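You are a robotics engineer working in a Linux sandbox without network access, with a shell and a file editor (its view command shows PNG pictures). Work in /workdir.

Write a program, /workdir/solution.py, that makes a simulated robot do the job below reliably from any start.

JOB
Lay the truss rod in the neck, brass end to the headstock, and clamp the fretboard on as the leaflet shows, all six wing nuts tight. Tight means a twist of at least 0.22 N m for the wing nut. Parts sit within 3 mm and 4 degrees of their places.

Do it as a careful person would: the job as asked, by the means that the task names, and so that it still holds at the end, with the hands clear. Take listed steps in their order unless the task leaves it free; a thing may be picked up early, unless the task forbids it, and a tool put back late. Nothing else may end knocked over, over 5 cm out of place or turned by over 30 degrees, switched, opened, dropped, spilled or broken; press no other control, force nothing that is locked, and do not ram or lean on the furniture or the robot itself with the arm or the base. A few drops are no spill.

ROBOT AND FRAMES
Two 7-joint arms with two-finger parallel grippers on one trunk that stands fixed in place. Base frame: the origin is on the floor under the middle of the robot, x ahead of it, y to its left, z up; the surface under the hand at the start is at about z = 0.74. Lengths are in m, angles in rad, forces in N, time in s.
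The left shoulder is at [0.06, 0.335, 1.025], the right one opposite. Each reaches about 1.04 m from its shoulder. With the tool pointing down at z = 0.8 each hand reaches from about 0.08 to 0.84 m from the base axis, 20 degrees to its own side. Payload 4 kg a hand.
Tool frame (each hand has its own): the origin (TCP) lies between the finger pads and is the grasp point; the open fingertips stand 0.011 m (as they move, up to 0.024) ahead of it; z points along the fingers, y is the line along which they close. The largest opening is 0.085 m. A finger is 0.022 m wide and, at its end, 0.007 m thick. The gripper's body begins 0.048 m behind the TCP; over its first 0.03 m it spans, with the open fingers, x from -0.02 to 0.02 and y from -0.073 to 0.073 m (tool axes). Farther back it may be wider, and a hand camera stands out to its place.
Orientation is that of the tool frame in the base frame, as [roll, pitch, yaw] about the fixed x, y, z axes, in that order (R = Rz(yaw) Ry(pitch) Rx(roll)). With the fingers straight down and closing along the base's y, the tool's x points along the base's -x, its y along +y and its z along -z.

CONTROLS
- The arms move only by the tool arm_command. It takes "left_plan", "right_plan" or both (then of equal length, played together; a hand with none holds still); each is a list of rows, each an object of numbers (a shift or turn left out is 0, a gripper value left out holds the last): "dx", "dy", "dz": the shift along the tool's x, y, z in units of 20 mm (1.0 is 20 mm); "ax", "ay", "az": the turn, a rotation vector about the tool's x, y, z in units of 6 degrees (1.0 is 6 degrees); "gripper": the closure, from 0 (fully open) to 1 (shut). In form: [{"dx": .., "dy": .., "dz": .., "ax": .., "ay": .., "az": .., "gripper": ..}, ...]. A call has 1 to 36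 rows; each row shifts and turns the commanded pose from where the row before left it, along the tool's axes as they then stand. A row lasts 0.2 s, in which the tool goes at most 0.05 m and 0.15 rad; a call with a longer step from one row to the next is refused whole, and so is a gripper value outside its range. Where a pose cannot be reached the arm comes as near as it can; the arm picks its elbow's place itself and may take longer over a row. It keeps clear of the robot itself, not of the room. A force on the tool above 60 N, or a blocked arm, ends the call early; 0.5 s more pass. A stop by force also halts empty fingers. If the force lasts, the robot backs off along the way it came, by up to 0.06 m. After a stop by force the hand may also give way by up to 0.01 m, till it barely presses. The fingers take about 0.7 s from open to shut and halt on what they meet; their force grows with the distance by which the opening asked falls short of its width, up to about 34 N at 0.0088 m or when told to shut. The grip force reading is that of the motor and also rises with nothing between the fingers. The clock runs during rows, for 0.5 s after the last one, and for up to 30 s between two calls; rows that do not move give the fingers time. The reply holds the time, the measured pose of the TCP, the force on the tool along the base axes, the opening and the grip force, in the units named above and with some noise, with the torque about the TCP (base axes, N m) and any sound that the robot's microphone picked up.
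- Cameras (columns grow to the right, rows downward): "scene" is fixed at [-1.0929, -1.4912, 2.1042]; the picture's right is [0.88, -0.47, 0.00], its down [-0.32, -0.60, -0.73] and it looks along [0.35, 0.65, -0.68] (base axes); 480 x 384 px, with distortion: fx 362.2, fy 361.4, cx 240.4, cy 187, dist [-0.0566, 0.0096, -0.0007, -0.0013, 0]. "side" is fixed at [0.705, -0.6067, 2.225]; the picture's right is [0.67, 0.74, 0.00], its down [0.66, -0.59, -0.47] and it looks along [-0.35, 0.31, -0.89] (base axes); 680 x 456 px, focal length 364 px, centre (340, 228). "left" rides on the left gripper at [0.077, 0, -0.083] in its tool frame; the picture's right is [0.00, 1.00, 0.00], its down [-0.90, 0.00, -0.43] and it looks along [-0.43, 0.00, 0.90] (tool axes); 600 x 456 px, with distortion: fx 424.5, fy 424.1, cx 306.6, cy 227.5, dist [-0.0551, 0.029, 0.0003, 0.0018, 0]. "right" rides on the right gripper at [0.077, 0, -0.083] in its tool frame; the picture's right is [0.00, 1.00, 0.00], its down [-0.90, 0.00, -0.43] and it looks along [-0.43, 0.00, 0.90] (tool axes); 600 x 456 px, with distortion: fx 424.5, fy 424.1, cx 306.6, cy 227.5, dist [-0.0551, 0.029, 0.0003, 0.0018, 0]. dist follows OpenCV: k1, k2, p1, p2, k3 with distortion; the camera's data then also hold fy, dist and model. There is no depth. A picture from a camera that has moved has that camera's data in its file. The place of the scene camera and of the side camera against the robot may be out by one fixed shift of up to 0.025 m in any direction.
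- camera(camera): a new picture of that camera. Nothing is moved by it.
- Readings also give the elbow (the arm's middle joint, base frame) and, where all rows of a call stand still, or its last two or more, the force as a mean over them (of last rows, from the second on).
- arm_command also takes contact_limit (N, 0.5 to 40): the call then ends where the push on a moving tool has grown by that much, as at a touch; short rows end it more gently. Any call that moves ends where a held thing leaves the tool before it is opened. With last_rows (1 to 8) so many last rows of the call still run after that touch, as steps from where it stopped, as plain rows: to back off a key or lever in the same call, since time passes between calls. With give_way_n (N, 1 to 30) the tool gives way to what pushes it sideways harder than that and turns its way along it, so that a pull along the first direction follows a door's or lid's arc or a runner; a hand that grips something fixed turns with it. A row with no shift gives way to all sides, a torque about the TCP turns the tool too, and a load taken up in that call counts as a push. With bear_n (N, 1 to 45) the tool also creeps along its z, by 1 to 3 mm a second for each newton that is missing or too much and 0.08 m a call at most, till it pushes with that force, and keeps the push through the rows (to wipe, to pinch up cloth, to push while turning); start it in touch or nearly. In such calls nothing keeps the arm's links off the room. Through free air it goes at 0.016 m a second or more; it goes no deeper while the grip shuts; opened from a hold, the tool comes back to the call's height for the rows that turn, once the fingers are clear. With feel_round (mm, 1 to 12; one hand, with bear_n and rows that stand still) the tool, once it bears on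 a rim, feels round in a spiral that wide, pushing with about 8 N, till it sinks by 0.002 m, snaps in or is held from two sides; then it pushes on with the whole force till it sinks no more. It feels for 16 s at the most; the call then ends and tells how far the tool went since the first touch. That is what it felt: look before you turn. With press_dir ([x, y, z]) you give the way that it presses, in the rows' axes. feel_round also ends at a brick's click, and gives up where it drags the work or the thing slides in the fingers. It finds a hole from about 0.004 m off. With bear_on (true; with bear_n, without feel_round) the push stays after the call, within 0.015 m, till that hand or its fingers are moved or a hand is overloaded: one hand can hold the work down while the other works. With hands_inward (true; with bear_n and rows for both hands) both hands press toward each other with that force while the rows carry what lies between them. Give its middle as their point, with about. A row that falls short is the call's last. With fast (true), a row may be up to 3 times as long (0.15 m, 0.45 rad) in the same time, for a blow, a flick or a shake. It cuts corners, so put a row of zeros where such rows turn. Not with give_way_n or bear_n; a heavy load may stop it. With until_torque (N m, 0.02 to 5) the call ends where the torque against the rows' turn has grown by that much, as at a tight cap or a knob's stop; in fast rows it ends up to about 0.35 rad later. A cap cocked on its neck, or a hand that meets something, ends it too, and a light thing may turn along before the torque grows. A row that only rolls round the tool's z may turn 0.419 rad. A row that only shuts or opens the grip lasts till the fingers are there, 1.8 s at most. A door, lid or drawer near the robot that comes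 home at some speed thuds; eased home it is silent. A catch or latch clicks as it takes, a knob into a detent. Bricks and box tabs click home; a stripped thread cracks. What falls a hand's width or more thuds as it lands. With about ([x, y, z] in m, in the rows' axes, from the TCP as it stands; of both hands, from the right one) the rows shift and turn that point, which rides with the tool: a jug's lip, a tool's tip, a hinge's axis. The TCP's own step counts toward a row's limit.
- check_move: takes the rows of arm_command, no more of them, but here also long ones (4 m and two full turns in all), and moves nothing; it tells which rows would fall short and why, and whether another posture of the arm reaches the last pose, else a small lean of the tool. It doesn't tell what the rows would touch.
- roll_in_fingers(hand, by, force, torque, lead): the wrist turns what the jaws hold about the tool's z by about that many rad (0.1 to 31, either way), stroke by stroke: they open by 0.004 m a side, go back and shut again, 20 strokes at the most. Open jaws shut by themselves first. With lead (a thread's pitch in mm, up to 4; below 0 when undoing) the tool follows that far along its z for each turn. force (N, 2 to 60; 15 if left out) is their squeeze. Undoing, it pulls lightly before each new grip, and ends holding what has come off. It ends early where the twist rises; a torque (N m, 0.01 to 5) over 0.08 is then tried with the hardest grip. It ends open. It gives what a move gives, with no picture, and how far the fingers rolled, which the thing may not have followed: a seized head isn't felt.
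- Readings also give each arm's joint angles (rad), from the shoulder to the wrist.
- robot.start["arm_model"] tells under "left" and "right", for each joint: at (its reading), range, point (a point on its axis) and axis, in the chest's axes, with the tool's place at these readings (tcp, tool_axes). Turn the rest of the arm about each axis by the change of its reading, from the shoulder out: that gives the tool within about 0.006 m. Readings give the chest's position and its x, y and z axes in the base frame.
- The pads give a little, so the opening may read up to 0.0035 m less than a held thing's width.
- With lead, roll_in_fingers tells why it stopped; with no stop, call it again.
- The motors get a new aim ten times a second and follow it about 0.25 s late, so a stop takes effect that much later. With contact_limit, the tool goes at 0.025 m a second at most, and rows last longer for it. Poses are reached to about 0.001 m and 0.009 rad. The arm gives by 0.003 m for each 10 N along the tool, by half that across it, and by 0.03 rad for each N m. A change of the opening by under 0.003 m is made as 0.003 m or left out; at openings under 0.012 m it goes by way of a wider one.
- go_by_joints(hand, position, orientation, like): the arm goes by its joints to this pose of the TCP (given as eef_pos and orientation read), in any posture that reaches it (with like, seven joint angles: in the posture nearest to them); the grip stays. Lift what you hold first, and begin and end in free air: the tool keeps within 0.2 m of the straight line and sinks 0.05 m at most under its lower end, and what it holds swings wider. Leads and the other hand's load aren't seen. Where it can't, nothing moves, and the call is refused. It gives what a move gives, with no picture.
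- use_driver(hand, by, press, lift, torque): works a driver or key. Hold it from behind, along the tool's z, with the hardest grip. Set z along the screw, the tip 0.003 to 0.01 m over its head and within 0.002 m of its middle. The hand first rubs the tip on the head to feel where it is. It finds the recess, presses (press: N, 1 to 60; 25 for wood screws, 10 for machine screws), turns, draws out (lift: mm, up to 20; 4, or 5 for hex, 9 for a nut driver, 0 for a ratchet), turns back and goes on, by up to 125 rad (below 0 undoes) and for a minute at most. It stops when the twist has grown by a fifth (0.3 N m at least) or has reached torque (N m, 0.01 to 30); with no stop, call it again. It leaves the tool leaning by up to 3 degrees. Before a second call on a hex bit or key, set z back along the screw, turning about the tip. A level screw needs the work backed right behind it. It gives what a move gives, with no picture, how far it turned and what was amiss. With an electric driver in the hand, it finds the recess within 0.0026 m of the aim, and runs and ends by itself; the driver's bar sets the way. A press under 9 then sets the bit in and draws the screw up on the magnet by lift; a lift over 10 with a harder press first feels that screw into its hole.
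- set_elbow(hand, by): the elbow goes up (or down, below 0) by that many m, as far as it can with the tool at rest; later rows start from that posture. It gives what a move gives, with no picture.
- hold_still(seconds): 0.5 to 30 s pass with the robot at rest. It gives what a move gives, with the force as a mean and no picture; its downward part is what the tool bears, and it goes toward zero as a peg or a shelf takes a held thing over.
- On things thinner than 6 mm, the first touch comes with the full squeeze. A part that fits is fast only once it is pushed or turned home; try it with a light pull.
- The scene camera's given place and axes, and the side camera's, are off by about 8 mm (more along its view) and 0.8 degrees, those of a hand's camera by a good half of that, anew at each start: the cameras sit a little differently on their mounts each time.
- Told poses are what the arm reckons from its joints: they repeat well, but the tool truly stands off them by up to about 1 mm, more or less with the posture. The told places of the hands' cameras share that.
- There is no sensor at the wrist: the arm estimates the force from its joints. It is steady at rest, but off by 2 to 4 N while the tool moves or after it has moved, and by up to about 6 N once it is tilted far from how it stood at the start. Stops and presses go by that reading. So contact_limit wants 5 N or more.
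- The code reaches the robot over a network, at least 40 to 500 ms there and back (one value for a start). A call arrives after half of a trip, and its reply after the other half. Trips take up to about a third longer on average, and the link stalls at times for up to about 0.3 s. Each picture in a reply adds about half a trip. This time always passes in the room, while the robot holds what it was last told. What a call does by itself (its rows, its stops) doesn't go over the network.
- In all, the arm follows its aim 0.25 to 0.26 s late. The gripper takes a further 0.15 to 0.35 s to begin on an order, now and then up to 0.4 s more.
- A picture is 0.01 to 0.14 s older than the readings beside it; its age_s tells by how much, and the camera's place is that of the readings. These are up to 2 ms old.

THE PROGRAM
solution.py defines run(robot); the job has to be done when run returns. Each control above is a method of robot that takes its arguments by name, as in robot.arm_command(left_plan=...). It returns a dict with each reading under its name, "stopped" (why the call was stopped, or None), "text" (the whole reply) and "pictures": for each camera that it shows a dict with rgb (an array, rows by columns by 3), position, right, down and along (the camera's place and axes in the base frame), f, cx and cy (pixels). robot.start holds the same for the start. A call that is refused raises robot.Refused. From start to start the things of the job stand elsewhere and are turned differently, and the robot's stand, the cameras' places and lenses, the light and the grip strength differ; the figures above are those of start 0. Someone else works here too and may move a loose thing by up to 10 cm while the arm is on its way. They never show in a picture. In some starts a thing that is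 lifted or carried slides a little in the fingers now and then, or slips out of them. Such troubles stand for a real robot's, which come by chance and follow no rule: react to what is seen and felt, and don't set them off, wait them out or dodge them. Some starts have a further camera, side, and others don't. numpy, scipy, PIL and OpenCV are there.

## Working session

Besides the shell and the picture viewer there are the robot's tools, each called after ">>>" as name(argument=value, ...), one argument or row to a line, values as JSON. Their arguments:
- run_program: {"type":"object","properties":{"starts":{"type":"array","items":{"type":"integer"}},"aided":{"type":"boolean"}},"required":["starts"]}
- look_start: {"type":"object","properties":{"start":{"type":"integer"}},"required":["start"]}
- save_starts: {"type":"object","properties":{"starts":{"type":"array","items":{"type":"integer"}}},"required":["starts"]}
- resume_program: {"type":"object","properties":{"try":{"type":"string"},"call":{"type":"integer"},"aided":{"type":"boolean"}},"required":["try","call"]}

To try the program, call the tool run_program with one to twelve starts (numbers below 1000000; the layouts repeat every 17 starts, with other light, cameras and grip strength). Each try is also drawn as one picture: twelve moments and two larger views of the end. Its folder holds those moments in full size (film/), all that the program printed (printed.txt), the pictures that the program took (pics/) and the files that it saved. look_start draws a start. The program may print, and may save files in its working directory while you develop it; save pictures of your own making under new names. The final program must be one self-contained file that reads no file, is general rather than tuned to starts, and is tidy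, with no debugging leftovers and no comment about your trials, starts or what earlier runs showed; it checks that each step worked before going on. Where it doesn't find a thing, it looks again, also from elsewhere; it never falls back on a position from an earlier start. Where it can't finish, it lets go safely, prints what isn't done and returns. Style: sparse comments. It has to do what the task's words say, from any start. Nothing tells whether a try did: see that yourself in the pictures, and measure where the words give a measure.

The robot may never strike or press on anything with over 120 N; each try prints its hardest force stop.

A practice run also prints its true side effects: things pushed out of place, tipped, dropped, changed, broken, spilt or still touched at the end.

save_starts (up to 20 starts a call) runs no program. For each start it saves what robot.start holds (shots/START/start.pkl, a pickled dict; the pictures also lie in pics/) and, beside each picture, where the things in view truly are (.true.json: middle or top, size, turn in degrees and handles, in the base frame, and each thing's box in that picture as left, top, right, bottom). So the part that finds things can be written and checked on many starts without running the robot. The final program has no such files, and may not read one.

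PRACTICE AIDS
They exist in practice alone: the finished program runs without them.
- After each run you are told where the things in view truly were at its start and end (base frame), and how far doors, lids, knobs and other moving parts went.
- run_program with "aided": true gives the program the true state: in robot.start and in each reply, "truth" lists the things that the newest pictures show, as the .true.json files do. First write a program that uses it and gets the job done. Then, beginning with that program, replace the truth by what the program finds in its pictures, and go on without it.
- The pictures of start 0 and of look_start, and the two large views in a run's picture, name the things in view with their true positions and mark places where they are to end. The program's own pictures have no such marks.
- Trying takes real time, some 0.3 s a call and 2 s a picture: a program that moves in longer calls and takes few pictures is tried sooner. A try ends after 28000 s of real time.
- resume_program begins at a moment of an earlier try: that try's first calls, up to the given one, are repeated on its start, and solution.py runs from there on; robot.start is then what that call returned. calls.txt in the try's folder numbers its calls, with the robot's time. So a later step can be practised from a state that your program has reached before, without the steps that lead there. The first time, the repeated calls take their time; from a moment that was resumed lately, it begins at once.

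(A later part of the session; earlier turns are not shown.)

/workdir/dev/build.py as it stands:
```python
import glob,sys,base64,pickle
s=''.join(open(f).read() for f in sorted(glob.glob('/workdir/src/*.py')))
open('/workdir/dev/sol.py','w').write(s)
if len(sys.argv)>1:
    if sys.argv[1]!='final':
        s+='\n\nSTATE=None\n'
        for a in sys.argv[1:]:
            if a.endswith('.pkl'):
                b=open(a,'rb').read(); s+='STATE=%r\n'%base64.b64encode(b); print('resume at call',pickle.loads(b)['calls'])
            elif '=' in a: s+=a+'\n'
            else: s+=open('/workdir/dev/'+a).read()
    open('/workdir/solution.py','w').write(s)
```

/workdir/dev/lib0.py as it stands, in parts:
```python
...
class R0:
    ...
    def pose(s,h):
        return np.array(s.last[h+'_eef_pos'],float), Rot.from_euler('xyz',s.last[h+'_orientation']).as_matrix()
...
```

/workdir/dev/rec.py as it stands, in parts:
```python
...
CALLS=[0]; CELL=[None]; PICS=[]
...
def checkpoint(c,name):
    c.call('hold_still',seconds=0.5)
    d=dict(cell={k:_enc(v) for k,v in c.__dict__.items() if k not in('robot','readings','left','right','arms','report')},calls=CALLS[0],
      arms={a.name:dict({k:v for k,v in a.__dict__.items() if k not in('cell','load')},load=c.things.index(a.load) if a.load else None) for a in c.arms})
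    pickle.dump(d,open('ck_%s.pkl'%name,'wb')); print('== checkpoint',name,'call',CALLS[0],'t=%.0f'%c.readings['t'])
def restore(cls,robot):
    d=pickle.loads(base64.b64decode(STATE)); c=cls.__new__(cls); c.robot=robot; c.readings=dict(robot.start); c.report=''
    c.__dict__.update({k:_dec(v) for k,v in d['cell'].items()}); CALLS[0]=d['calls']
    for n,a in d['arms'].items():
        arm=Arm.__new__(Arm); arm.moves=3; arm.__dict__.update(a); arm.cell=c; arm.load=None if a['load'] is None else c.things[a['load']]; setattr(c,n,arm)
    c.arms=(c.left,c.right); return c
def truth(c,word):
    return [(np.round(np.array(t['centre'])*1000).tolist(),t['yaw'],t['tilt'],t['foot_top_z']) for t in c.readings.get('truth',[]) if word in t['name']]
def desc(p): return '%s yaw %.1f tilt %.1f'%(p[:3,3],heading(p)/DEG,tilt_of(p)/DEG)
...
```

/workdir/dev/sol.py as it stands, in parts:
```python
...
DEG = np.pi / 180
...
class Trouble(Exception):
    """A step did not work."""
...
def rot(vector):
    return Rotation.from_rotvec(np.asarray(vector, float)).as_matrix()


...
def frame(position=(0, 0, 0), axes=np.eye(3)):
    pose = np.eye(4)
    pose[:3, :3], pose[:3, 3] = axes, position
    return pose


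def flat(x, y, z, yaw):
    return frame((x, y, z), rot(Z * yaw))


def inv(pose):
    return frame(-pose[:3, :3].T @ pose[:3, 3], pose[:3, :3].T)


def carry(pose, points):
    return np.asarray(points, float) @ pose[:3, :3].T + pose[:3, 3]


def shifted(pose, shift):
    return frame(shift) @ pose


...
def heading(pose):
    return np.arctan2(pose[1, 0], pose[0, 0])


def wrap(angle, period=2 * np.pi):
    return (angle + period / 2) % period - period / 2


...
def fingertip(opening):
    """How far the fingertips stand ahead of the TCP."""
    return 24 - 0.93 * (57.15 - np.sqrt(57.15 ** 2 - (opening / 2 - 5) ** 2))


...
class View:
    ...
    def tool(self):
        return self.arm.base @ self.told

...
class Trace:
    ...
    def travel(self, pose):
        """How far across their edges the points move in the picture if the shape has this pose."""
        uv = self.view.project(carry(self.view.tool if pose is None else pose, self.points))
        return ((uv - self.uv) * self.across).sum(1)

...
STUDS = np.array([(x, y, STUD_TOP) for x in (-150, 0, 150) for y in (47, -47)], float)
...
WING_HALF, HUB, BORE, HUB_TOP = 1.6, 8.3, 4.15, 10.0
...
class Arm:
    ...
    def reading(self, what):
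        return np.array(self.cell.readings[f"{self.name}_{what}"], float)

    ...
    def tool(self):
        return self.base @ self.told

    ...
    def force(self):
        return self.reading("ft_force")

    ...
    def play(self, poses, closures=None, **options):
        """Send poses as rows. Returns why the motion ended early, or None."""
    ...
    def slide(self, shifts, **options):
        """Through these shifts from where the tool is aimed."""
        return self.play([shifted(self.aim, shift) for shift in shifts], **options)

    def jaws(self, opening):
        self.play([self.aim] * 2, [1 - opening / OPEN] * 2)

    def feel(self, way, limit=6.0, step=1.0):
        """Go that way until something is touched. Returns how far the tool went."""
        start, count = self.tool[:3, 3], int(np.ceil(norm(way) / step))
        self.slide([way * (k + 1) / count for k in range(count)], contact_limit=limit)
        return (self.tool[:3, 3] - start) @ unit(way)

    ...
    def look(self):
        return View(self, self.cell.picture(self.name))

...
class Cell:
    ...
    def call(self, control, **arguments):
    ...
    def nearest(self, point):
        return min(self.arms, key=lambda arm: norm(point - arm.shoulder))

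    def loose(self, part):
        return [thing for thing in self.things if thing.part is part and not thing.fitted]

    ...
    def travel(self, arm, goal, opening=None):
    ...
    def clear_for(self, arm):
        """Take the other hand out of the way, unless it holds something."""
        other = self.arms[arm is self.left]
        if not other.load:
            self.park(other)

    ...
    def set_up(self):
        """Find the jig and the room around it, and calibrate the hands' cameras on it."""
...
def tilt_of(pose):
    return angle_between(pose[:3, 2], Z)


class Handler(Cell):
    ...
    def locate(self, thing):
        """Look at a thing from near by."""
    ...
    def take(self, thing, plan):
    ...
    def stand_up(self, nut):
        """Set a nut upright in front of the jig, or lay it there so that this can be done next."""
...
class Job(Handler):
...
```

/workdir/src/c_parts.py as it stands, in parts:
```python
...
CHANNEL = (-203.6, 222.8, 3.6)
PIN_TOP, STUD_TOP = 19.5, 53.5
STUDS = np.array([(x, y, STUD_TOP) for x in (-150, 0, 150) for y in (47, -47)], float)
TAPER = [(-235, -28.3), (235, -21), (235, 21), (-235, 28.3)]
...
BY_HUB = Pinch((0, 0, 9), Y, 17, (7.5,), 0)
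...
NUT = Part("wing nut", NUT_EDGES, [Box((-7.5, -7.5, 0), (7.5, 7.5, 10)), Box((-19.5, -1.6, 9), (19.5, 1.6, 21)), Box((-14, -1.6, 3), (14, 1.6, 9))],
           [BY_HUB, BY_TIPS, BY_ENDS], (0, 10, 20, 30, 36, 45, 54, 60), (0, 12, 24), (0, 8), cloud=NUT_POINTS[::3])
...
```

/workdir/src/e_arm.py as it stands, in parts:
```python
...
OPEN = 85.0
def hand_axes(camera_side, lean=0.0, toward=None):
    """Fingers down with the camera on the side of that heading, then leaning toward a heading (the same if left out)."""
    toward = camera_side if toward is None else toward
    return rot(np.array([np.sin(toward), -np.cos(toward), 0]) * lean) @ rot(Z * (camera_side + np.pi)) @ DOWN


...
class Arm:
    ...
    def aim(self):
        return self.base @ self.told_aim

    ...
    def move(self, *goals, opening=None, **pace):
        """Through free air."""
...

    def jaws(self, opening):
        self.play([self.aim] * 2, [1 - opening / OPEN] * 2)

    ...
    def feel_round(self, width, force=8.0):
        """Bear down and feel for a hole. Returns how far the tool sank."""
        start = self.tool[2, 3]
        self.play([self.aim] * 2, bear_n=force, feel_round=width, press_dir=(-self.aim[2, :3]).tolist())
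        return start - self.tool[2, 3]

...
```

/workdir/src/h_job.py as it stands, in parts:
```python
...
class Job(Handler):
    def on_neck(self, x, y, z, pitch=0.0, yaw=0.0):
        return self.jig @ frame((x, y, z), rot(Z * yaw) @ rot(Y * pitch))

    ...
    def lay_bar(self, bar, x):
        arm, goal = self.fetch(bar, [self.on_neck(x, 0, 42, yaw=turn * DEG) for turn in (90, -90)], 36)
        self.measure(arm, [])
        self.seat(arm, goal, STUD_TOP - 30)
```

View /workdir/view/a.png

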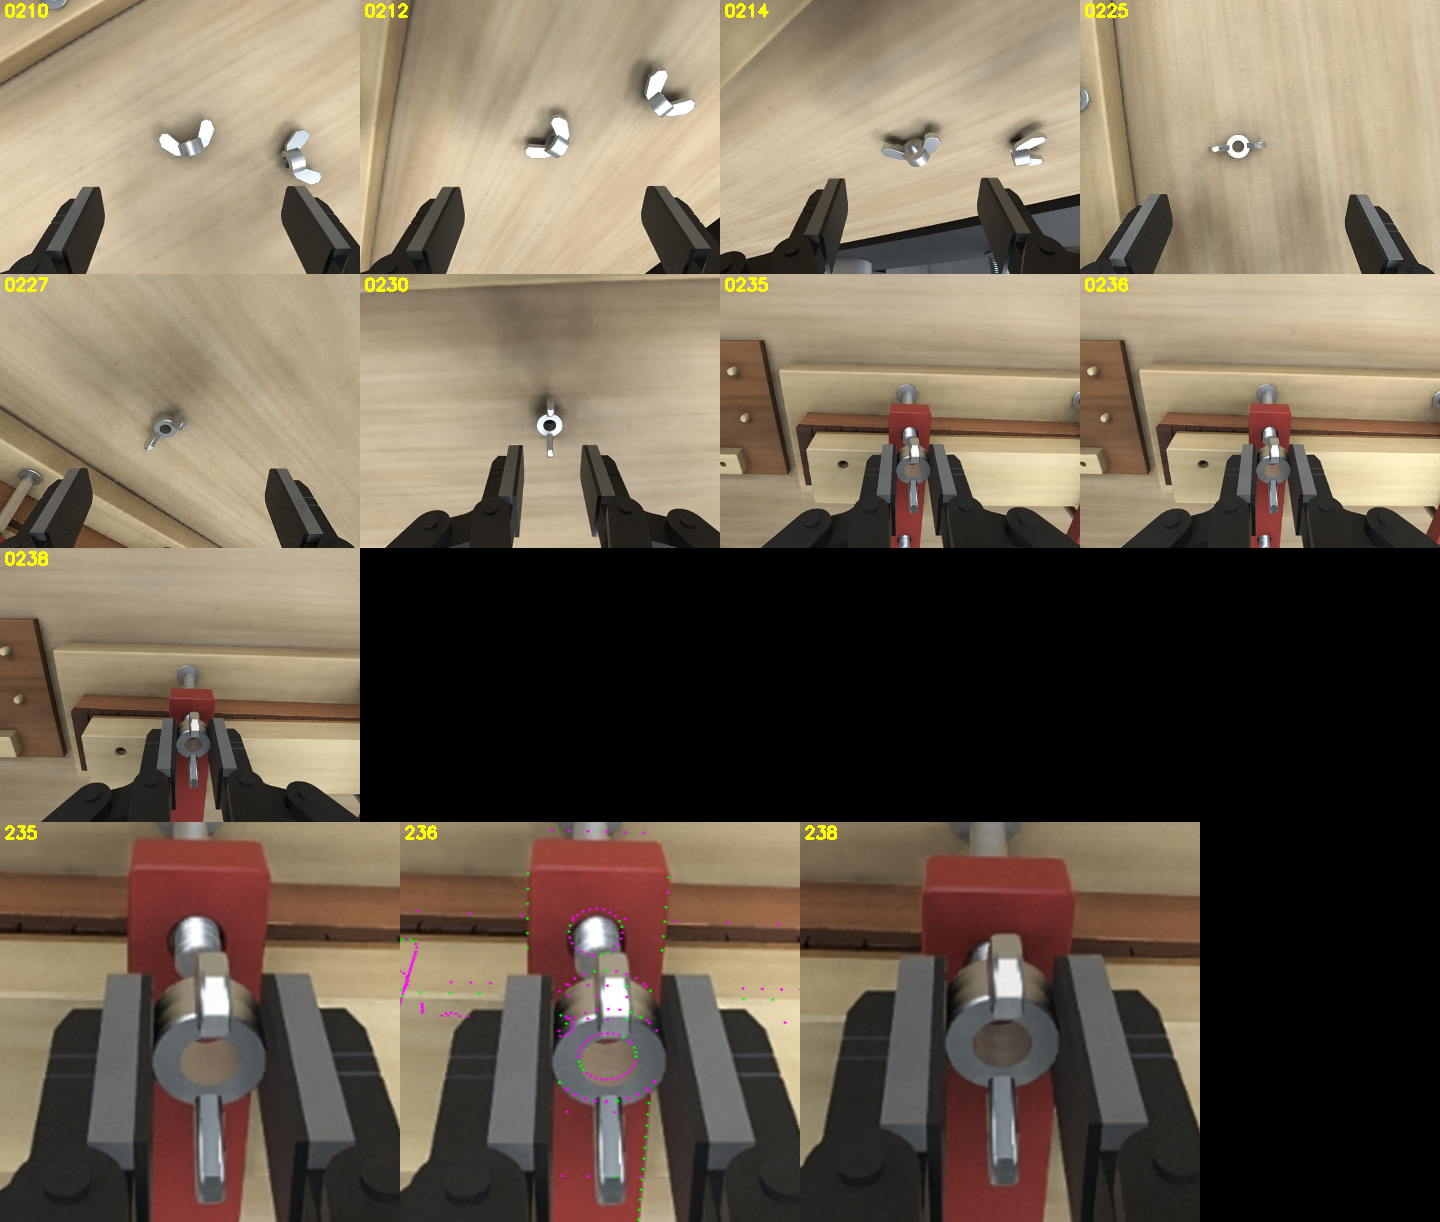

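```bash
cd /workdir; cat > dev/m7.py <<'E'
def extra(c): return [l for l in c.report.split('\n')[1:] if ':' not in l[:22] and 'joints allow' not in l]
def run(robot):
    c=restore(Job,robot); a=c.right; top=carry(c.jig,STUDS[0])
    def st(tag):
        print(tag,CALLS[0],'t %.0f'%c.readings['t'],'nut',(a.tool@a.in_hand)[:3,3]-top,'head %.0f'%(heading(a.tool)/DEG),'j7 %.2f'%a.reading('joint angles')[6],'w %.1f'%a.opening,'F',a.force,'T',a.reading('ft_torque'),extra(c))
    def turn(ang,sink=0,**o):
        n=int(np.ceil(abs(ang)/.4)); s=a.aim
        return a.play([s@frame(Z*sink*(k+1)/n,rot(Z*ang*(k+1)/n)) for k in range(n)],**o)
    a.in_hand[0,3]=0.2
    a.slide([X*1.0]*2); st('start')
    a.feel(-Z*7); st('feel'); a.look()
    for k in range(3):
        turn(1.7,bear_n=6); st('turn')
    a.look()
    a.slide([Z*1,Z*2,Z*3,Z*3,Z*3]); st('pull'); a.slide([-Z*3]*3); st('back')
    print([t for t in c.readings['truth'] if 'wing nut'==t['name']][:2])
    checkpoint(c,'on')
E
python3 dev/build.py rec.py runs/023_start5/ck_nut.pkl m7.py
```

```text
resume at call 239
```

>>> resume_program(
  try="023_start5",
  call=239,
  aided=true,
)

```text
start 5: the program ran to its end; ended at 560 s after 10 calls; force stops 0; side effects: fb nut1 is still touched; picture: runs/024_start5/film.png
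truly, at the start (base frame, m): blue truss rod middle [0.772, 0.327, 0.745], turned -90.0 degrees; slotted rosewood fretboard middle [0.685, 0.388, 0.76], turned -90.0 degrees; long maple caul middle [0.684, -0.15, 0.752], turned -90.0 degrees; brass locating pin middle [0.591, -0.225, 0.766], turned -89.0 degrees; brass locating pin middle [0.592, -0.281, 0.766], turned -89.0 degrees; red clamp bar middle [0.741, 0.006, 0.746], turned -3.0 degrees; red clamp bar middle [0.813, -0.14, 0.746], turned 91.0 degrees; red clamp bar middle [0.888, -0.305, 0.746], turned 143.0 degrees; wing nut middle [0.396, -0.246, 0.748], turned -1.0 degrees; wing nut middle [0.387, -0.072, 0.748], turned 78.0 degrees; wing nut middle [0.337, -0.133, 0.748], turned -15.0 degrees; wing nut middle [0.764, -0.22, 0.748], turned -138.0 degrees; wing nut middle [0.569, -0.417, 0.748], turned -123.0 degrees; wing nut middle [0.75, -0.298, 0.748], turned -122.0 degrees; neck clamping jig middle [0.557, 0.19, 0.79], turned -90.0 degrees; wing nut board middle [0.544, -0.254, 0.75], turned -89.0 degrees
truly, at the end (base frame, m): slotted rosewood fretboard middle [0.557, 0.105, 0.791], turned -90.0 degrees; long maple caul middle [0.557, 0.105, 0.806], turned -90.0 degrees; red clamp bar middle [0.558, 0.105, 0.824], turned 90.0 degrees; red clamp bar middle [0.558, 0.256, 0.824], turned 90.0 degrees; red clamp bar middle [0.558, -0.045, 0.824], turned 90.0 degrees; wing nut middle [0.51, -0.045, 0.847], turned 72.0 degrees; wing nut board middle [0.544, -0.254, 0.75], turned -89.0 degrees; neck clamping jig middle [0.557, 0.19, 0.79], turned -90.0 degrees; leaflet middle [0.891, 0.105, 0.873], turned -90.0 degrees
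start 240 t 542 nut [-0.11  0.59  2.57] head -178 j7 1.83 w 16.8 F [ 1.2 -1.4  0.9] T [ 0.17  0.45 -0.06] []
feel 241 t 544 nut [ 0.09  0.29 -3.23] head -178 j7 1.83 w 16.8 F [0.5 0.  3.3] T [ 0.02  0.47 -0.1 ] []
turn 243 t 548 nut [ 0.04 -0.22 -3.53] head 85 j7 0.29 w 16.8 F [-0.2 -0.4  4.7] T [ 0.04  0.31 -0.05] []
turn 244 t 551 nut [-0.22 -0.14 -4.03] head -13 j7 -1.16 w 16.8 F [-2.7 -2.7  8. ] T [ 0.16  0.33 -0.09] []
turn 245 t 555 nut [-0.25  0.23 -4.53] head -110 j7 -2.55 w 16.8 F [-1.6 -2.2  4.8] T [ 0.31  0.16 -0.1 ] []
pull 247 t 557 nut [-0.31  0.21 -4.43] head -110 j7 -2.56 w 16.8 F [-0.2 -1.2 -0.3] T [ 0.33  0.1  -0.16] []
back 248 t 558 nut [-0.31  0.21 -4.43] head -110 j7 -2.55 w 16.8 F [-1.1 -2.   3.1] T [ 0.33  0.14 -0.15] []
[{'name': 'wing nut', 'centre': [0.51, -0.045, 0.847], 'size': [0.039, 0.017, 0.021], 'yaw': 72.0, 'tilt': 0, 'foot_top_z': [0.836, 0.857]}]
== checkpoint on call 249 t=559
```

```bash
cd /workdir; cat > dev/m7.py <<'E'
def extra(c): return [l for l in c.report.split('\n')[1:] if ':' not in l[:22] and 'joints allow' not in l]
def run(robot):
    c=restore(Job,robot); a=c.right; top=carry(c.jig,STUDS[0]); held=a.in_hand
    def st(tag):
        print(tag,CALLS[0],'t %.0f'%c.readings['t'],'tool',a.tool[:3,3]-top,'head %.0f'%(heading(a.tool)/DEG),'j7 %.2f'%a.reading('joint angles')[6],'w %.1f'%a.opening,'F',a.force,'T',a.reading('ft_torque'),extra(c),[t for t in truth(c,'wing nut') if t[0][2]>800])
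    def turn(ang,sink=0,**o):
        n=int(np.ceil(abs(ang)/.4)); s=a.aim
        return a.play([s@frame(Z*sink*(k+1)/n,rot(Z*ang*(k+1)/n)) for k in range(n)],**o)
    a.jaws(52); a.load=None; a.slide([Z*2,Z*4,Z*4]); turn(-1.5*np.pi); a.look(); st('open')
    for k in range(3):
        c.call('roll_in_fingers',hand='right',by=12.5,lead=1.25,torque=0.35); st('roll'); a.look(); st('look')
E
python3 dev/build.py rec.py runs/024_start5/ck_on.pkl m7.py
```

```text
resume at call 249
```

>>> resume_program(
  try="024_start5",
  call=249,
  aided=true,
)

```text
start 5: the program ran to its end; ended at 744 s after 10 calls; force stops 0; side effects: none; picture: runs/025_start5/film.png
truly, at the start (base frame, m): blue truss rod middle [0.772, 0.327, 0.745], turned -90.0 degrees; slotted rosewood fretboard middle [0.685, 0.388, 0.76], turned -90.0 degrees; long maple caul middle [0.684, -0.15, 0.752], turned -90.0 degrees; brass locating pin middle [0.591, -0.225, 0.766], turned -89.0 degrees; brass locating pin middle [0.592, -0.281, 0.766], turned -89.0 degrees; red clamp bar middle [0.741, 0.006, 0.746], turned -3.0 degrees; red clamp bar middle [0.813, -0.14, 0.746], turned 91.0 degrees; red clamp bar middle [0.888, -0.305, 0.746], turned 143.0 degrees; wing nut middle [0.396, -0.246, 0.748], turned -1.0 degrees; wing nut middle [0.387, -0.072, 0.748], turned 78.0 degrees; wing nut middle [0.337, -0.133, 0.748], turned -15.0 degrees; wing nut middle [0.764, -0.22, 0.748], turned -138.0 degrees; wing nut middle [0.569, -0.417, 0.748], turned -123.0 degrees; wing nut middle [0.75, -0.298, 0.748], turned -122.0 degrees; neck clamping jig middle [0.557, 0.19, 0.79], turned -90.0 degrees; wing nut board middle [0.544, -0.254, 0.75], turned -89.0 degrees
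truly, at the end (base frame, m): slotted rosewood fretboard middle [0.557, 0.105, 0.791], turned -90.0 degrees; long maple caul middle [0.557, 0.105, 0.806], turned -90.0 degrees; red clamp bar middle [0.558, 0.105, 0.824], turned 90.0 degrees; red clamp bar middle [0.558, 0.256, 0.824], turned 90.0 degrees; red clamp bar middle [0.558, -0.045, 0.826], turned 90.0 degrees; wing nut middle [0.51, -0.045, 0.839], turned 84.0 degrees; wing nut board middle [0.544, -0.254, 0.75], turned -89.0 degrees; neck clamping jig middle [0.557, 0.19, 0.79], turned -90.0 degrees; leaflet middle [0.891, 0.105, 0.873], turned -90.0 degrees
open 253 t 568 tool [-0.2   0.25 21.35] head 160 j7 1.43 w 51.9 F [ 0.7 -0.7  1.3] T [ 0.22  0.24 -0.02] [] [([510.0, -45.0, 847.0], 72.0, 0, [0.836, 0.857])]
roll 254 t 619 tool [ 0.4   0.05 19.95] head -16 j7 -0.93 w 57.7 F [ 1.4 -1.7  0.7] T [ 0.2   0.43 -0.31] [] [([510.0, -45.0, 844.0], 76.0, 0, [0.834, 0.855])]
look 255 t 619 tool [ 0.4   0.05 19.95] head -16 j7 -0.93 w 57.7 F [ 1.4 -1.7  0.7] T [ 0.2   0.43 -0.31] [] [([510.0, -45.0, 844.0], 76.0, 0, [0.834, 0.855])]
roll 256 t 681 tool [ 0.2   0.35 18.45] head -13 j7 -0.79 w 57.7 F [ 0.1 -2.7  0.8] T [ 0.34  0.22 -0.33] [] [([510.0, -45.0, 842.0], 80.0, 0, [0.831, 0.852])]
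look 257 t 681 tool [ 0.2   0.35 18.45] head -13 j7 -0.79 w 57.7 F [ 0.1 -2.7  0.8] T [ 0.34  0.22 -0.33] [] [([510.0, -45.0, 842.0], 80.0, 0, [0.831, 0.852])]
roll 258 t 743 tool [ 0.3   0.45 17.75] head -9 j7 -0.73 w 57.7 F [ 1.3 -2.3 -0.3] T [ 0.32  0.4  -0.12] [] [([510.0, -45.0, 839.0], 84.0, 0, [0.829, 0.85])]
look 259 t 743 tool [ 0.3   0.45 17.75] head -9 j7 -0.73 w 57.7 F [ 1.3 -2.3 -0.3] T [ 0.32  0.4  -0.12] [] [([510.0, -45.0, 839.0], 84.0, 0, [0.829, 0.85])]
```

```bash
cd /workdir; python3 - <<'E'
p='src/e_arm.py'; s=open(p).read()
s=s.replace('''    def jaws(self, opening):''','''    def spin(self, angle, centre=None, **options):
        """Turn clockwise, as seen from above, about an upright axis through centre."""
        centre, count = frame(self.aim[:3, 3] if centre is None else centre), int(np.ceil(abs(angle) / 0.3))
        return self.play([centre @ flat(0, 0, 0, -angle * (k + 1) / count) @ inv(centre) @ self.aim for k in range(count)], **options)

    def roll(self, angle, **options):
        stopped = self.cell.call("roll_in_fingers", hand=self.name, by=angle, lead=PITCH, **options)
        self.told_aim, self.moves, self.closure = self.told, 0, 1 - self.opening / OPEN
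        return stopped

    def jaws(self, opening):''')
open(p,'w').write(s)
p='src/c_parts.py'; s=open(p).read()
s=s.replace("PIN_TOP, STUD_TOP = 19.5, 53.5\n","PIN_TOP, BAR_TOP, STUD_TOP = 19.5, 42.0, 53.5\nPITCH, LEAD_IN = 1.25, 3.6\n")
open(p,'w').write(s)
p='src/h_job.py'; s=open(p).read()
s=s.replace("self.on_neck(x, 0, 42, yaw","self.on_neck(x, 0, BAR_TOP, yaw").replace("STUD_TOP - 30)","STUD_TOP - BAR_TOP + 12)")
s+='''
    def start_nut(self, nut, stud):
        """Stand a nut up, put it on a stud and give it its first turn."""
        for _ in range(4):
            self.locate(nut)
            if tilt_of(nut.pose) < 0.1:
                break
            self.stand_up(nut)
        top = carry(self.jig, stud)
        arm = self.nearest(top)
        plan = self.plan(nut, [self.on_neck(*stud, yaw=yaw * DEG) for yaw in range(0, 360, 30)], [BY_HUB], [arm], DEG)
        if not plan:
            raise Trouble("a wing nut can't be taken by its hub")
        self.take(nut, plan)
        axes = hand_axes(arm.bearing(top) + 2.55)
        tool = frame(top - axes @ arm.in_hand[:3, 3], axes)
        self.travel(arm, shifted(tool, Z * 15))
        arm.move(shifted(tool, Z * 3), step=5)
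        arm.feel(-Z * 9, 8)
        print('   nut on stud', nut.pose[:3, 3] - top, arm.force)
        if nut.pose[2, 3] - top[2] > -2:
            arm.feel_round(2)
            print('   felt round', nut.pose[:3, 3] - top, arm.force)
        arm.spin(5.1, nut.pose[:3, 3], bear_n=6)
        height = nut.pose[2, 3]
        print('   turned', nut.pose[:3, 3] - top, arm.force)
        arm.slide([Z * z for z in (1, 2, 3, 4, 4)])
        print('   pulled', nut.pose[:3, 3] - top, arm.force)
        if nut.pose[2, 3] > height + 2:
            raise Trouble("a wing nut does not take the thread")
        arm.slide([-Z * 2.5] * 2)
        arm.jaws(52)
        arm.load, nut.fitted = None, True
        nut.pose = flat(*top[:2], top[2] - LEAD_IN - PITCH * 5.1 / (2 * np.pi), heading(nut.pose))
        arm.move(shifted(arm.aim, Z * 20))

    def turn_nut(self, nut, angle, **options):
        """Turn a nut on its stud by its wing tips."""
        arm = self.nearest(nut.middle)
        self.clear_for(arm)
        bearing = arm.bearing(nut.middle)
        tool = frame(carry(nut.pose, Z * (6 + fingertip(39))), hand_axes(bearing + np.pi / 2 + wrap(heading(nut.pose) - bearing, np.pi)))
        self.travel(arm, shifted(tool, Z * 25), 52)
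        arm.move(tool, step=8)
        stopped = arm.roll(angle, **options)
        print(self.report)
        nut.pose = flat(*nut.pose[:2, 3], nut.pose[2, 3] - PITCH * angle / (2 * np.pi), heading(arm.tool) + np.pi / 2)
        arm.look()
        arm.move(shifted(arm.aim, Z * 25))
'''
open(p,'w').write(s)
E
cat > dev/m6.py <<'E'
def run(robot):
    c=restore(Job,robot); t0=_time.time()
    for nut,stud in zip([c.loose(NUT)[k] for k in (5,0)],STUDS):
        c.start_nut(nut,stud); c.turn_nut(nut,31); print([t for t in truth(c,'wing nut')+truth(c,'bar') if t[0][2]>800],desc(nut.pose),_time.time()-t0)
    checkpoint(c,'pair')
E
python3 dev/build.py rec.py runs/022_start5/ck_bars.pkl m6.py
```

```text
resume at call 208
```

>>> resume_program(
  try="022_start5",
  call=208,
  aided=true,
)

```text
start 5: the program ran to its end; ended at 823 s after 81 calls; force stops 0; side effects: none; picture: runs/026_start5/film.png
truly, at the start (base frame, m): blue truss rod middle [0.772, 0.327, 0.745], turned -90.0 degrees; slotted rosewood fretboard middle [0.685, 0.388, 0.76], turned -90.0 degrees; long maple caul middle [0.684, -0.15, 0.752], turned -90.0 degrees; brass locating pin middle [0.591, -0.225, 0.766], turned -89.0 degrees; brass locating pin middle [0.592, -0.281, 0.766], turned -89.0 degrees; red clamp bar middle [0.741, 0.006, 0.746], turned -3.0 degrees; red clamp bar middle [0.813, -0.14, 0.746], turned 91.0 degrees; red clamp bar middle [0.888, -0.305, 0.746], turned 143.0 degrees; wing nut middle [0.396, -0.246, 0.748], turned -1.0 degrees; wing nut middle [0.387, -0.072, 0.748], turned 78.0 degrees; wing nut middle [0.337, -0.133, 0.748], turned -15.0 degrees; wing nut middle [0.764, -0.22, 0.748], turned -138.0 degrees; wing nut middle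 [0.569, -0.417, 0.748], turned -123.0 degrees; wing nut middle [0.75, -0.298, 0.748], turned -122.0 degrees; neck clamping jig middle [0.557, 0.19, 0.79], turned -90.0 degrees; wing nut board middle [0.544, -0.254, 0.75], turned -89.0 degrees
truly, at the end (base frame, m): slotted rosewood fretboard middle [0.557, 0.105, 0.791], turned -90.0 degrees; long maple caul middle [0.557, 0.105, 0.806], turned -90.0 degrees; brass locating pin middle [0.545, -0.09, 0.792], turned -53.0 degrees; red clamp bar middle [0.558, 0.105, 0.824], turned 90.0 degrees; red clamp bar middle [0.558, 0.256, 0.824], turned 90.0 degrees; red clamp bar middle [0.558, -0.045, 0.824], turned 90.0 degrees; wing nut middle [0.604, -0.045, 0.843], turned 117.0 degrees; wing nut middle [0.51, -0.045, 0.843], turned -62.0 degrees; wing nut board middle [0.544, -0.254, 0.75], turned -89.0 degrees; neck clamping jig middle [0.557, 0.19, 0.79], turned -90.0 degrees; leaflet middle [0.891, 0.105, 0.873], turned -90.0 degrees
grip_force: 0.1
left_joint angles: [0.414, 0.003, 0.997, 1.751, 0.0, 1.393, 0.284]
left_elbow: [0.0691, 0.335, 1.446]
right_eef_pos: [0.5101, -0.045, 0.8602]
right_orientation: [3.133, 0.007, -2.681]
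right_ft_force: [0.9, -0.5, 2.5]
right_mean force: [0.85, -0.47, 2.54]
right_ft_torque: [0.26, 0.27, -0.28]
right_width: 0.0577
right_grip_force: 0.1
right_joint angles: [0.929, 0.763, 0.651, 1.491, -0.511, 1.054, -2.84]
right_elbow: [0.2409, -0.099, 1.326]
chest position: [0.0001, -0.0, 1.0248]
chest axes: [[1.0, 0.0, 0.0], [0.0, 1.0, 0.0], [0.0, 0.0, 1.0]]
fingers rolled: 17.977
strokes: 6
[([510.0, -45.0, 843.0], -62.0, 0, [0.833, 0.854]), ([558.0, 105.0, 824.0], 90.0, 0, [0.818, 0.83]), ([558.0, 256.0, 824.0], 90.0, 0, [0.818, 0.83]), ([558.0, -45.0, 824.0], 90.0, 0, [0.818, 0.83])] [509.97 -44.94 829.41] yaw -63.6 tilt 0.0 76.96520781517029
  [252] take wing nut [ 396.02 -236.16  747.82] yaw 178.8 tilt 90.0 right: width 39 open 51 lean 60 twist 2.1 stretch 400 cost 2.4 -> goal lean 30 twist 0.6
     got width 38.6
  [267] take wing nut [397.52   1.28 739.33] yaw -0.9 tilt 0.0 right: width 17 open 29 lean 0 twist 2.3 stretch 479 cost 0.9 -> goal lean 0 twist 0.0
     got width 16.8
   nut on stud [ 0.37  0.08 -3.19] [ 0.1 -3.6  6.7]
   turned [ 0.19  0.14 -4.69] [-0.4 -2.5  5.5]
   pulled [ 0.25  0.26 -4.59] [ 1.1 -2.   0.7]
t: 809.8
left_eef_pos: [0.3297, 0.4995, 1.0793]
left_orientation: [3.14, 0.002, 0.299]
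left_ft_force: [0.2, 1.7, 0.0]
left_mean force: [0.25, 1.73, 0.16]
left_ft_torque: [-0.35, 0.29, -0.12]
left_width: 0.085
left_grip_force: 0.1
left_joint angles: [1.314, 0.01, 1.941, 1.756, -0.01, 1.393, 0.332]
left_elbow: [0.0761, 0.323, 1.445]
right_eef_pos: [0.6039, -0.045, 0.8604]
right_orientation: [3.135, 0.002, -2.761]
right_ft_force: [1.0, 0.1, 0.3]
right_mean force: [1.03, 0.06, 0.34]
right_ft_torque: [-0.1, 0.32, -0.2]
right_width: 0.0577
right_grip_force: 0.0
right_joint angles: [0.766, 0.937, 0.654, 1.114, -0.55, 1.253, -2.911]
right_elbow: [0.311, -0.0978, 1.2711]
chest position: [0.0001, -0.0, 1.0248]
chest axes: [[1.0, 0.0, 0.0], [0.0, 1.0, 0.0], [0.0, 0.0, 1.0]]
fingers rolled: 17.977
strokes: 6
[([604.0, -45.0, 843.0], 117.0, 0, [0.833, 0.854]), ([510.0, -45.0, 843.0], -62.0, 0, [0.833, 0.854]), ([558.0, 105.0, 824.0], 90.0, 0, [0.818, 0.83]), ([558.0, 256.0, 824.0], 90.0, 0, [0.818, 0.83]), ([558.0, -45.0, 824.0], 90.0, 0, [0.818, 0.83])] [603.97 -44.91 829.41] yaw -68.2 tilt 0.0 154.62300729751587
== checkpoint pair call 289 t=823
```

```bash
cd /workdir; grep -v '^left_\|^chest\|elbow' runs/026*/printed.txt | head -30 | cut -c1-260
```

```text
  [212] take wing nut [376.93 -70.12 747.86] yaw 77.8 tilt 90.0 right: width 39 open 64 lean 30 twist -1.0 stretch 491 cost 3.6 -> goal lean 60 twist 1.0
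     got width 37.8
  [227] take wing nut [409.37 149.26 739.71] yaw -3.6 tilt 0.0 right: width 17 open 29 lean 0 twist 2.1 stretch 599 cost 0.9 -> goal lean 0 twist -0.0
     got width 16.8
   nut on stud [-0.09  0.01 -2.7 ] [ 1.  -3.6  6.8]
   turned [ 0.07  0.11 -4.  ] [-0.4 -2.7  6.3]
   pulled [ 0.13  0.07 -3.9 ] [ 1.2 -1.6 -1.2]
t: 632.3
right_eef_pos: [0.5101, -0.045, 0.8602]
right_orientation: [3.133, 0.007, -2.681]
right_ft_force: [0.9, -0.5, 2.5]
right_mean force: [0.85, -0.47, 2.54]
right_ft_torque: [0.26, 0.27, -0.28]
right_width: 0.0577
right_grip_force: 0.1
right_joint angles: [0.929, 0.763, 0.651, 1.491, -0.511, 1.054, -2.84]
fingers rolled: 17.977
strokes: 6
[([510.0, -45.0, 843.0], -62.0, 0, [0.833, 0.854]), ([558.0, 105.0, 824.0], 90.0, 0, [0.818, 0.83]), ([558.0, 256.0, 824.0], 90.0, 0, [0.818, 0.83]), ([558.0, -45.0, 824.0], 90.0, 0, [0.818, 0.83])] [509.97 -44.94 829.41] yaw -63.6 tilt 0.0 76.96520781517029
  [252] take wing nut [ 396.02 -236.16  747.82] yaw 178.8 tilt 90.0 right: width 39 open 51 lean 60 twist 2.1 stretch 400 cost 2.4 -> goal lean 30 twist 0.6
     got width 38.6
  [267] take wing nut [397.52   1.28 739.33] yaw -0.9 tilt 0.0 right: width 17 open 29 lean 0 twist 2.3 stretch 479 cost 0.9 -> goal lean 0 twist 0.0
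     got width 16.8
   nut on stud [ 0.37  0.08 -3.19] [ 0.1 -3.6  6.7]
   turned [ 0.19  0.14 -4.69] [-0.4 -2.5  5.5]
   pulled [ 0.25  0.26 -4.59] [ 1.1 -2.   0.7]
t: 809.8
right_eef_pos: [0.6039, -0.045, 0.8604]
right_orientation: [3.135, 0.002, -2.761]
right_ft_force: [1.0, 0.1, 0.3]
```

```bash
cd /workdir; cat > dev/m7.py <<'E'
def extra(c): return [l for l in c.report.split('\n')[1:] if not l.startswith(('left_','right_','chest')) and 'joints allow' not in l]
def run(robot):
    c=restore(Job,robot); a=c.right
    nuts=[t for t in c.things if t.part is NUT and t.fitted]
    def st(tag,look=False):
        if look: a.look()
        print(tag,CALLS[0],'t %.0f'%c.readings['t'],'z %.1f head %.1f aim %.1f'%(a.tool[2,3],heading(a.tool)/DEG,heading(a.aim)/DEG),'w %.1f'%a.opening,'Fz',a.force[2],'Tz',a.reading('ft_torque')[2],[e[:90] for e in extra(c)],[t for t in truth(c,'wing nut')+truth(c,'bar') if t[0][2]>800 and t[0][1]<0] if look else '')
    def over(nut):
        bearing=a.bearing(nut.middle)
        tool=frame(carry(nut.pose,Z*(6+fingertip(39))),hand_axes(bearing+np.pi/2+wrap(heading(nut.pose)-bearing,np.pi)))
        c.travel(a,shifted(tool,Z*25),50); a.move(tool,step=8)
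    def stroke(**o):
        a.jaws(0); r=a.spin(np.pi,**o); st('fwd'); a.jaws(50); a.spin(-np.pi); a.slide([-Z*.625]); return r
    for nut in nuts: nut.pose[2,3]=832.7
    over(nuts[0])
    for k in range(4): stroke()
    st('down',True); a.move(shifted(a.aim,Z*25))
    over(nuts[1])
    for k in range(5): stroke()
    st('down',True); checkpoint(c,'snug')
    for k in range(3):
        a.jaws(0)
        for j in range(8):
            a.spin(np.pi/8); st('step')
            if abs(wrap(heading(a.tool)-heading(a.aim)))>.05 or abs(a.reading('ft_torque')[2])>1.2: st('end',True); return
        a.jaws(50); st('open',True); a.spin(-np.pi)
E
python3 dev/build.py rec.py runs/026_start5/ck_pair.pkl m7.py
```

```text
resume at call 289
```

>>> resume_program(
  try="026_start5",
  call=289,
  aided=true,
)

```text
start 5: the program ran to its end; ended at 964 s after 68 calls; force stops 0; side effects: fb nut1 is still touched; picture: runs/027_start5/film.png
truly, at the start (base frame, m): blue truss rod middle [0.772, 0.327, 0.745], turned -90.0 degrees; slotted rosewood fretboard middle [0.685, 0.388, 0.76], turned -90.0 degrees; long maple caul middle [0.684, -0.15, 0.752], turned -90.0 degrees; brass locating pin middle [0.591, -0.225, 0.766], turned -89.0 degrees; brass locating pin middle [0.592, -0.281, 0.766], turned -89.0 degrees; red clamp bar middle [0.741, 0.006, 0.746], turned -3.0 degrees; red clamp bar middle [0.813, -0.14, 0.746], turned 91.0 degrees; red clamp bar middle [0.888, -0.305, 0.746], turned 143.0 degrees; wing nut middle [0.396, -0.246, 0.748], turned -1.0 degrees; wing nut middle [0.387, -0.072, 0.748], turned 78.0 degrees; wing nut middle [0.337, -0.133, 0.748], turned -15.0 degrees; wing nut middle [0.764, -0.22, 0.748], turned -138.0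 degrees; wing nut middle [0.569, -0.417, 0.748], turned -123.0 degrees; wing nut middle [0.75, -0.298, 0.748], turned -122.0 degrees; neck clamping jig middle [0.557, 0.19, 0.79], turned -90.0 degrees; wing nut board middle [0.544, -0.254, 0.75], turned -89.0 degrees
truly, at the end (base frame, m): slotted rosewood fretboard middle [0.557, 0.105, 0.791], turned -90.0 degrees; long maple caul middle [0.557, 0.105, 0.806], turned -90.0 degrees; red clamp bar middle [0.558, 0.105, 0.824], turned 90.0 degrees; red clamp bar middle [0.558, 0.256, 0.824], turned 90.0 degrees; red clamp bar middle [0.558, -0.045, 0.824], turned 90.0 degrees; wing nut middle [0.51, -0.045, 0.84], turned 51.0 degrees; wing nut board middle [0.544, -0.254, 0.75], turned -89.0 degrees; neck clamping jig middle [0.557, 0.19, 0.79], turned -90.0 degrees; leaflet middle [0.891, 0.105, 0.873], turned -90.0 degrees
fwd 293 t 833 z 860.8 head 22.1 aim 21.9 w 38.6 Fz -0.2 Tz -0.06 [] 
fwd 298 t 845 z 860.4 head 21.8 aim 21.9 w 38.6 Fz 0.8 Tz -0.1 [] 
fwd 303 t 856 z 859.7 head 21.8 aim 21.9 w 38.6 Fz 0.3 Tz -0.15 [] 
fwd 308 t 868 z 858.9 head 22.0 aim 21.9 w 38.6 Fz 0.4 Tz -0.14 [] 
down 312 t 874 z 859.0 head -158.3 aim -158.1 w 49.5 Fz 1.9 Tz -0.17 [] [([510.0, -45.0, 843.0], -62.0, 0, [0.833, 0.854]), ([558.0, -45.0, 824.0], 90.0, 0, [0.818, 0.83])]
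fwd 317 t 886 z 860.6 head 26.5 aim 26.4 w 38.6 Fz 0.6 Tz -0.01 [] 
fwd 322 t 897 z 860.1 head 26.5 aim 26.4 w 38.6 Fz 0.9 Tz -0.16 [] 
fwd 327 t 908 z 859.2 head 26.5 aim 26.4 w 38.6 Fz -0.9 Tz 0.05 [] 
fwd 332 t 921 z 858.2 head 26.6 aim 26.4 w 38.6 Fz -0.8 Tz -0.11 [] 
fwd 337 t 934 z 857.9 head 26.7 aim 26.4 w 38.6 Fz -2.4 Tz 0.15 [] 
down 341 t 941 z 858.5 head -153.5 aim -153.6 w 49.5 Fz -0.1 Tz -0.16 [] [([604.0, -45.0, 841.0], 117.0, 0, [0.83, 0.851]), ([510.0, -45.0, 840.0], 121.0, 0, [0.83, 0.851]), ([558.0, -45.0, 824.0], 90.0, 0, [0.818, 0.83])]
== checkpoint snug call 342 t=943
step 344 t 946 z 857.6 head -176.2 aim -176.1 w 36.7 Fz 0.4 Tz -0.25 [] 
step 345 t 948 z 858.1 head 161.2 aim 161.4 w 15.6 Fz 1.0 Tz -0.24 [] 
step 346 t 949 z 858.2 head 138.9 aim 138.9 w 16.4 Fz 0.2 Tz -0.07 [] 
step 347 t 950 z 858.1 head 116.6 aim 116.4 w 16.8 Fz 0.8 Tz -0.07 [] 
step 348 t 951 z 858.0 head 94.2 aim 93.9 w 16.0 Fz 2.2 Tz 0.16 [] 
step 349 t 952 z 857.9 head 72.2 aim 71.4 w 16.4 Fz -0.2 Tz 0.34 [] 
step 350 t 953 z 857.9 head 50.5 aim 48.9 w 17.5 Fz 0.5 Tz 0.69 [] 
step 351 t 955 z 857.7 head 28.4 aim 26.4 w 21.8 Fz 0.3 Tz 0.84 [] 
open 353 t 956 z 857.9 head 26.7 aim 26.4 w 49.9 Fz -1.3 Tz -0.17 [] [([604.0, -45.0, 841.0], 117.0, 0, [0.83, 0.851]), ([510.0, -45.0, 840.0], 67.0, 0, [0.83, 0.851]), ([558.0, -45.0, 824.0], 90.0, 0, [0.818, 0.83])]
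step 356 t 963 z 857.5 head -173.8 aim -176.1 w 26.1 Fz 0.8 Tz 1.36 [] 
end 357 t 963 z 857.5 head -173.8 aim -176.1 w 26.1 Fz 0.8 Tz 1.36 [] [([604.0, -45.0, 841.0], 117.0, 0, [0.83, 0.851]), ([510.0, -45.0, 840.0], 51.0, 0, [0.83, 0.851]), ([558.0, -45.0, 824.0], 90.0, 0, [0.818, 0.83])]
```

```bash
cd /workdir; head -14 runs/027*/printed.txt | cut -c1-260
```

```text
fwd 293 t 833 z 860.8 head 22.1 aim 21.9 w 38.6 Fz -0.2 Tz -0.06 [] 
fwd 298 t 845 z 860.4 head 21.8 aim 21.9 w 38.6 Fz 0.8 Tz -0.1 [] 
fwd 303 t 856 z 859.7 head 21.8 aim 21.9 w 38.6 Fz 0.3 Tz -0.15 [] 
fwd 308 t 868 z 858.9 head 22.0 aim 21.9 w 38.6 Fz 0.4 Tz -0.14 [] 
down 312 t 874 z 859.0 head -158.3 aim -158.1 w 49.5 Fz 1.9 Tz -0.17 [] [([510.0, -45.0, 843.0], -62.0, 0, [0.833, 0.854]), ([558.0, -45.0, 824.0], 90.0, 0, [0.818, 0.83])]
fwd 317 t 886 z 860.6 head 26.5 aim 26.4 w 38.6 Fz 0.6 Tz -0.01 [] 
fwd 322 t 897 z 860.1 head 26.5 aim 26.4 w 38.6 Fz 0.9 Tz -0.16 [] 
fwd 327 t 908 z 859.2 head 26.5 aim 26.4 w 38.6 Fz -0.9 Tz 0.05 [] 
fwd 332 t 921 z 858.2 head 26.6 aim 26.4 w 38.6 Fz -0.8 Tz -0.11 [] 
fwd 337 t 934 z 857.9 head 26.7 aim 26.4 w 38.6 Fz -2.4 Tz 0.15 [] 
down 341 t 941 z 858.5 head -153.5 aim -153.6 w 49.5 Fz -0.1 Tz -0.16 [] [([604.0, -45.0, 841.0], 117.0, 0, [0.83, 0.851]), ([510.0, -45.0, 840.0], 121.0, 0, [0.83, 0.851]), ([558.0, -45.0, 824.0], 90.0, 0, [0.818, 0.83])]
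== checkpoint snug call 342 t=943
step 344 t 946 z 857.6 head -176.2 aim -176.1 w 36.7 Fz 0.4 Tz -0.25 [] 
step 345 t 948 z 858.1 head 161.2 aim 161.4 w 15.6 Fz 1.0 Tz -0.24 [] 
```

```bash
cd /workdir
cat > dev/m8.py <<'E'
def run(robot):
    c=Job(robot); c.set_up(); checkpoint(c,'setup')
E
python3 dev/build.py rec.py m8.py
```

```text
(no output)
```

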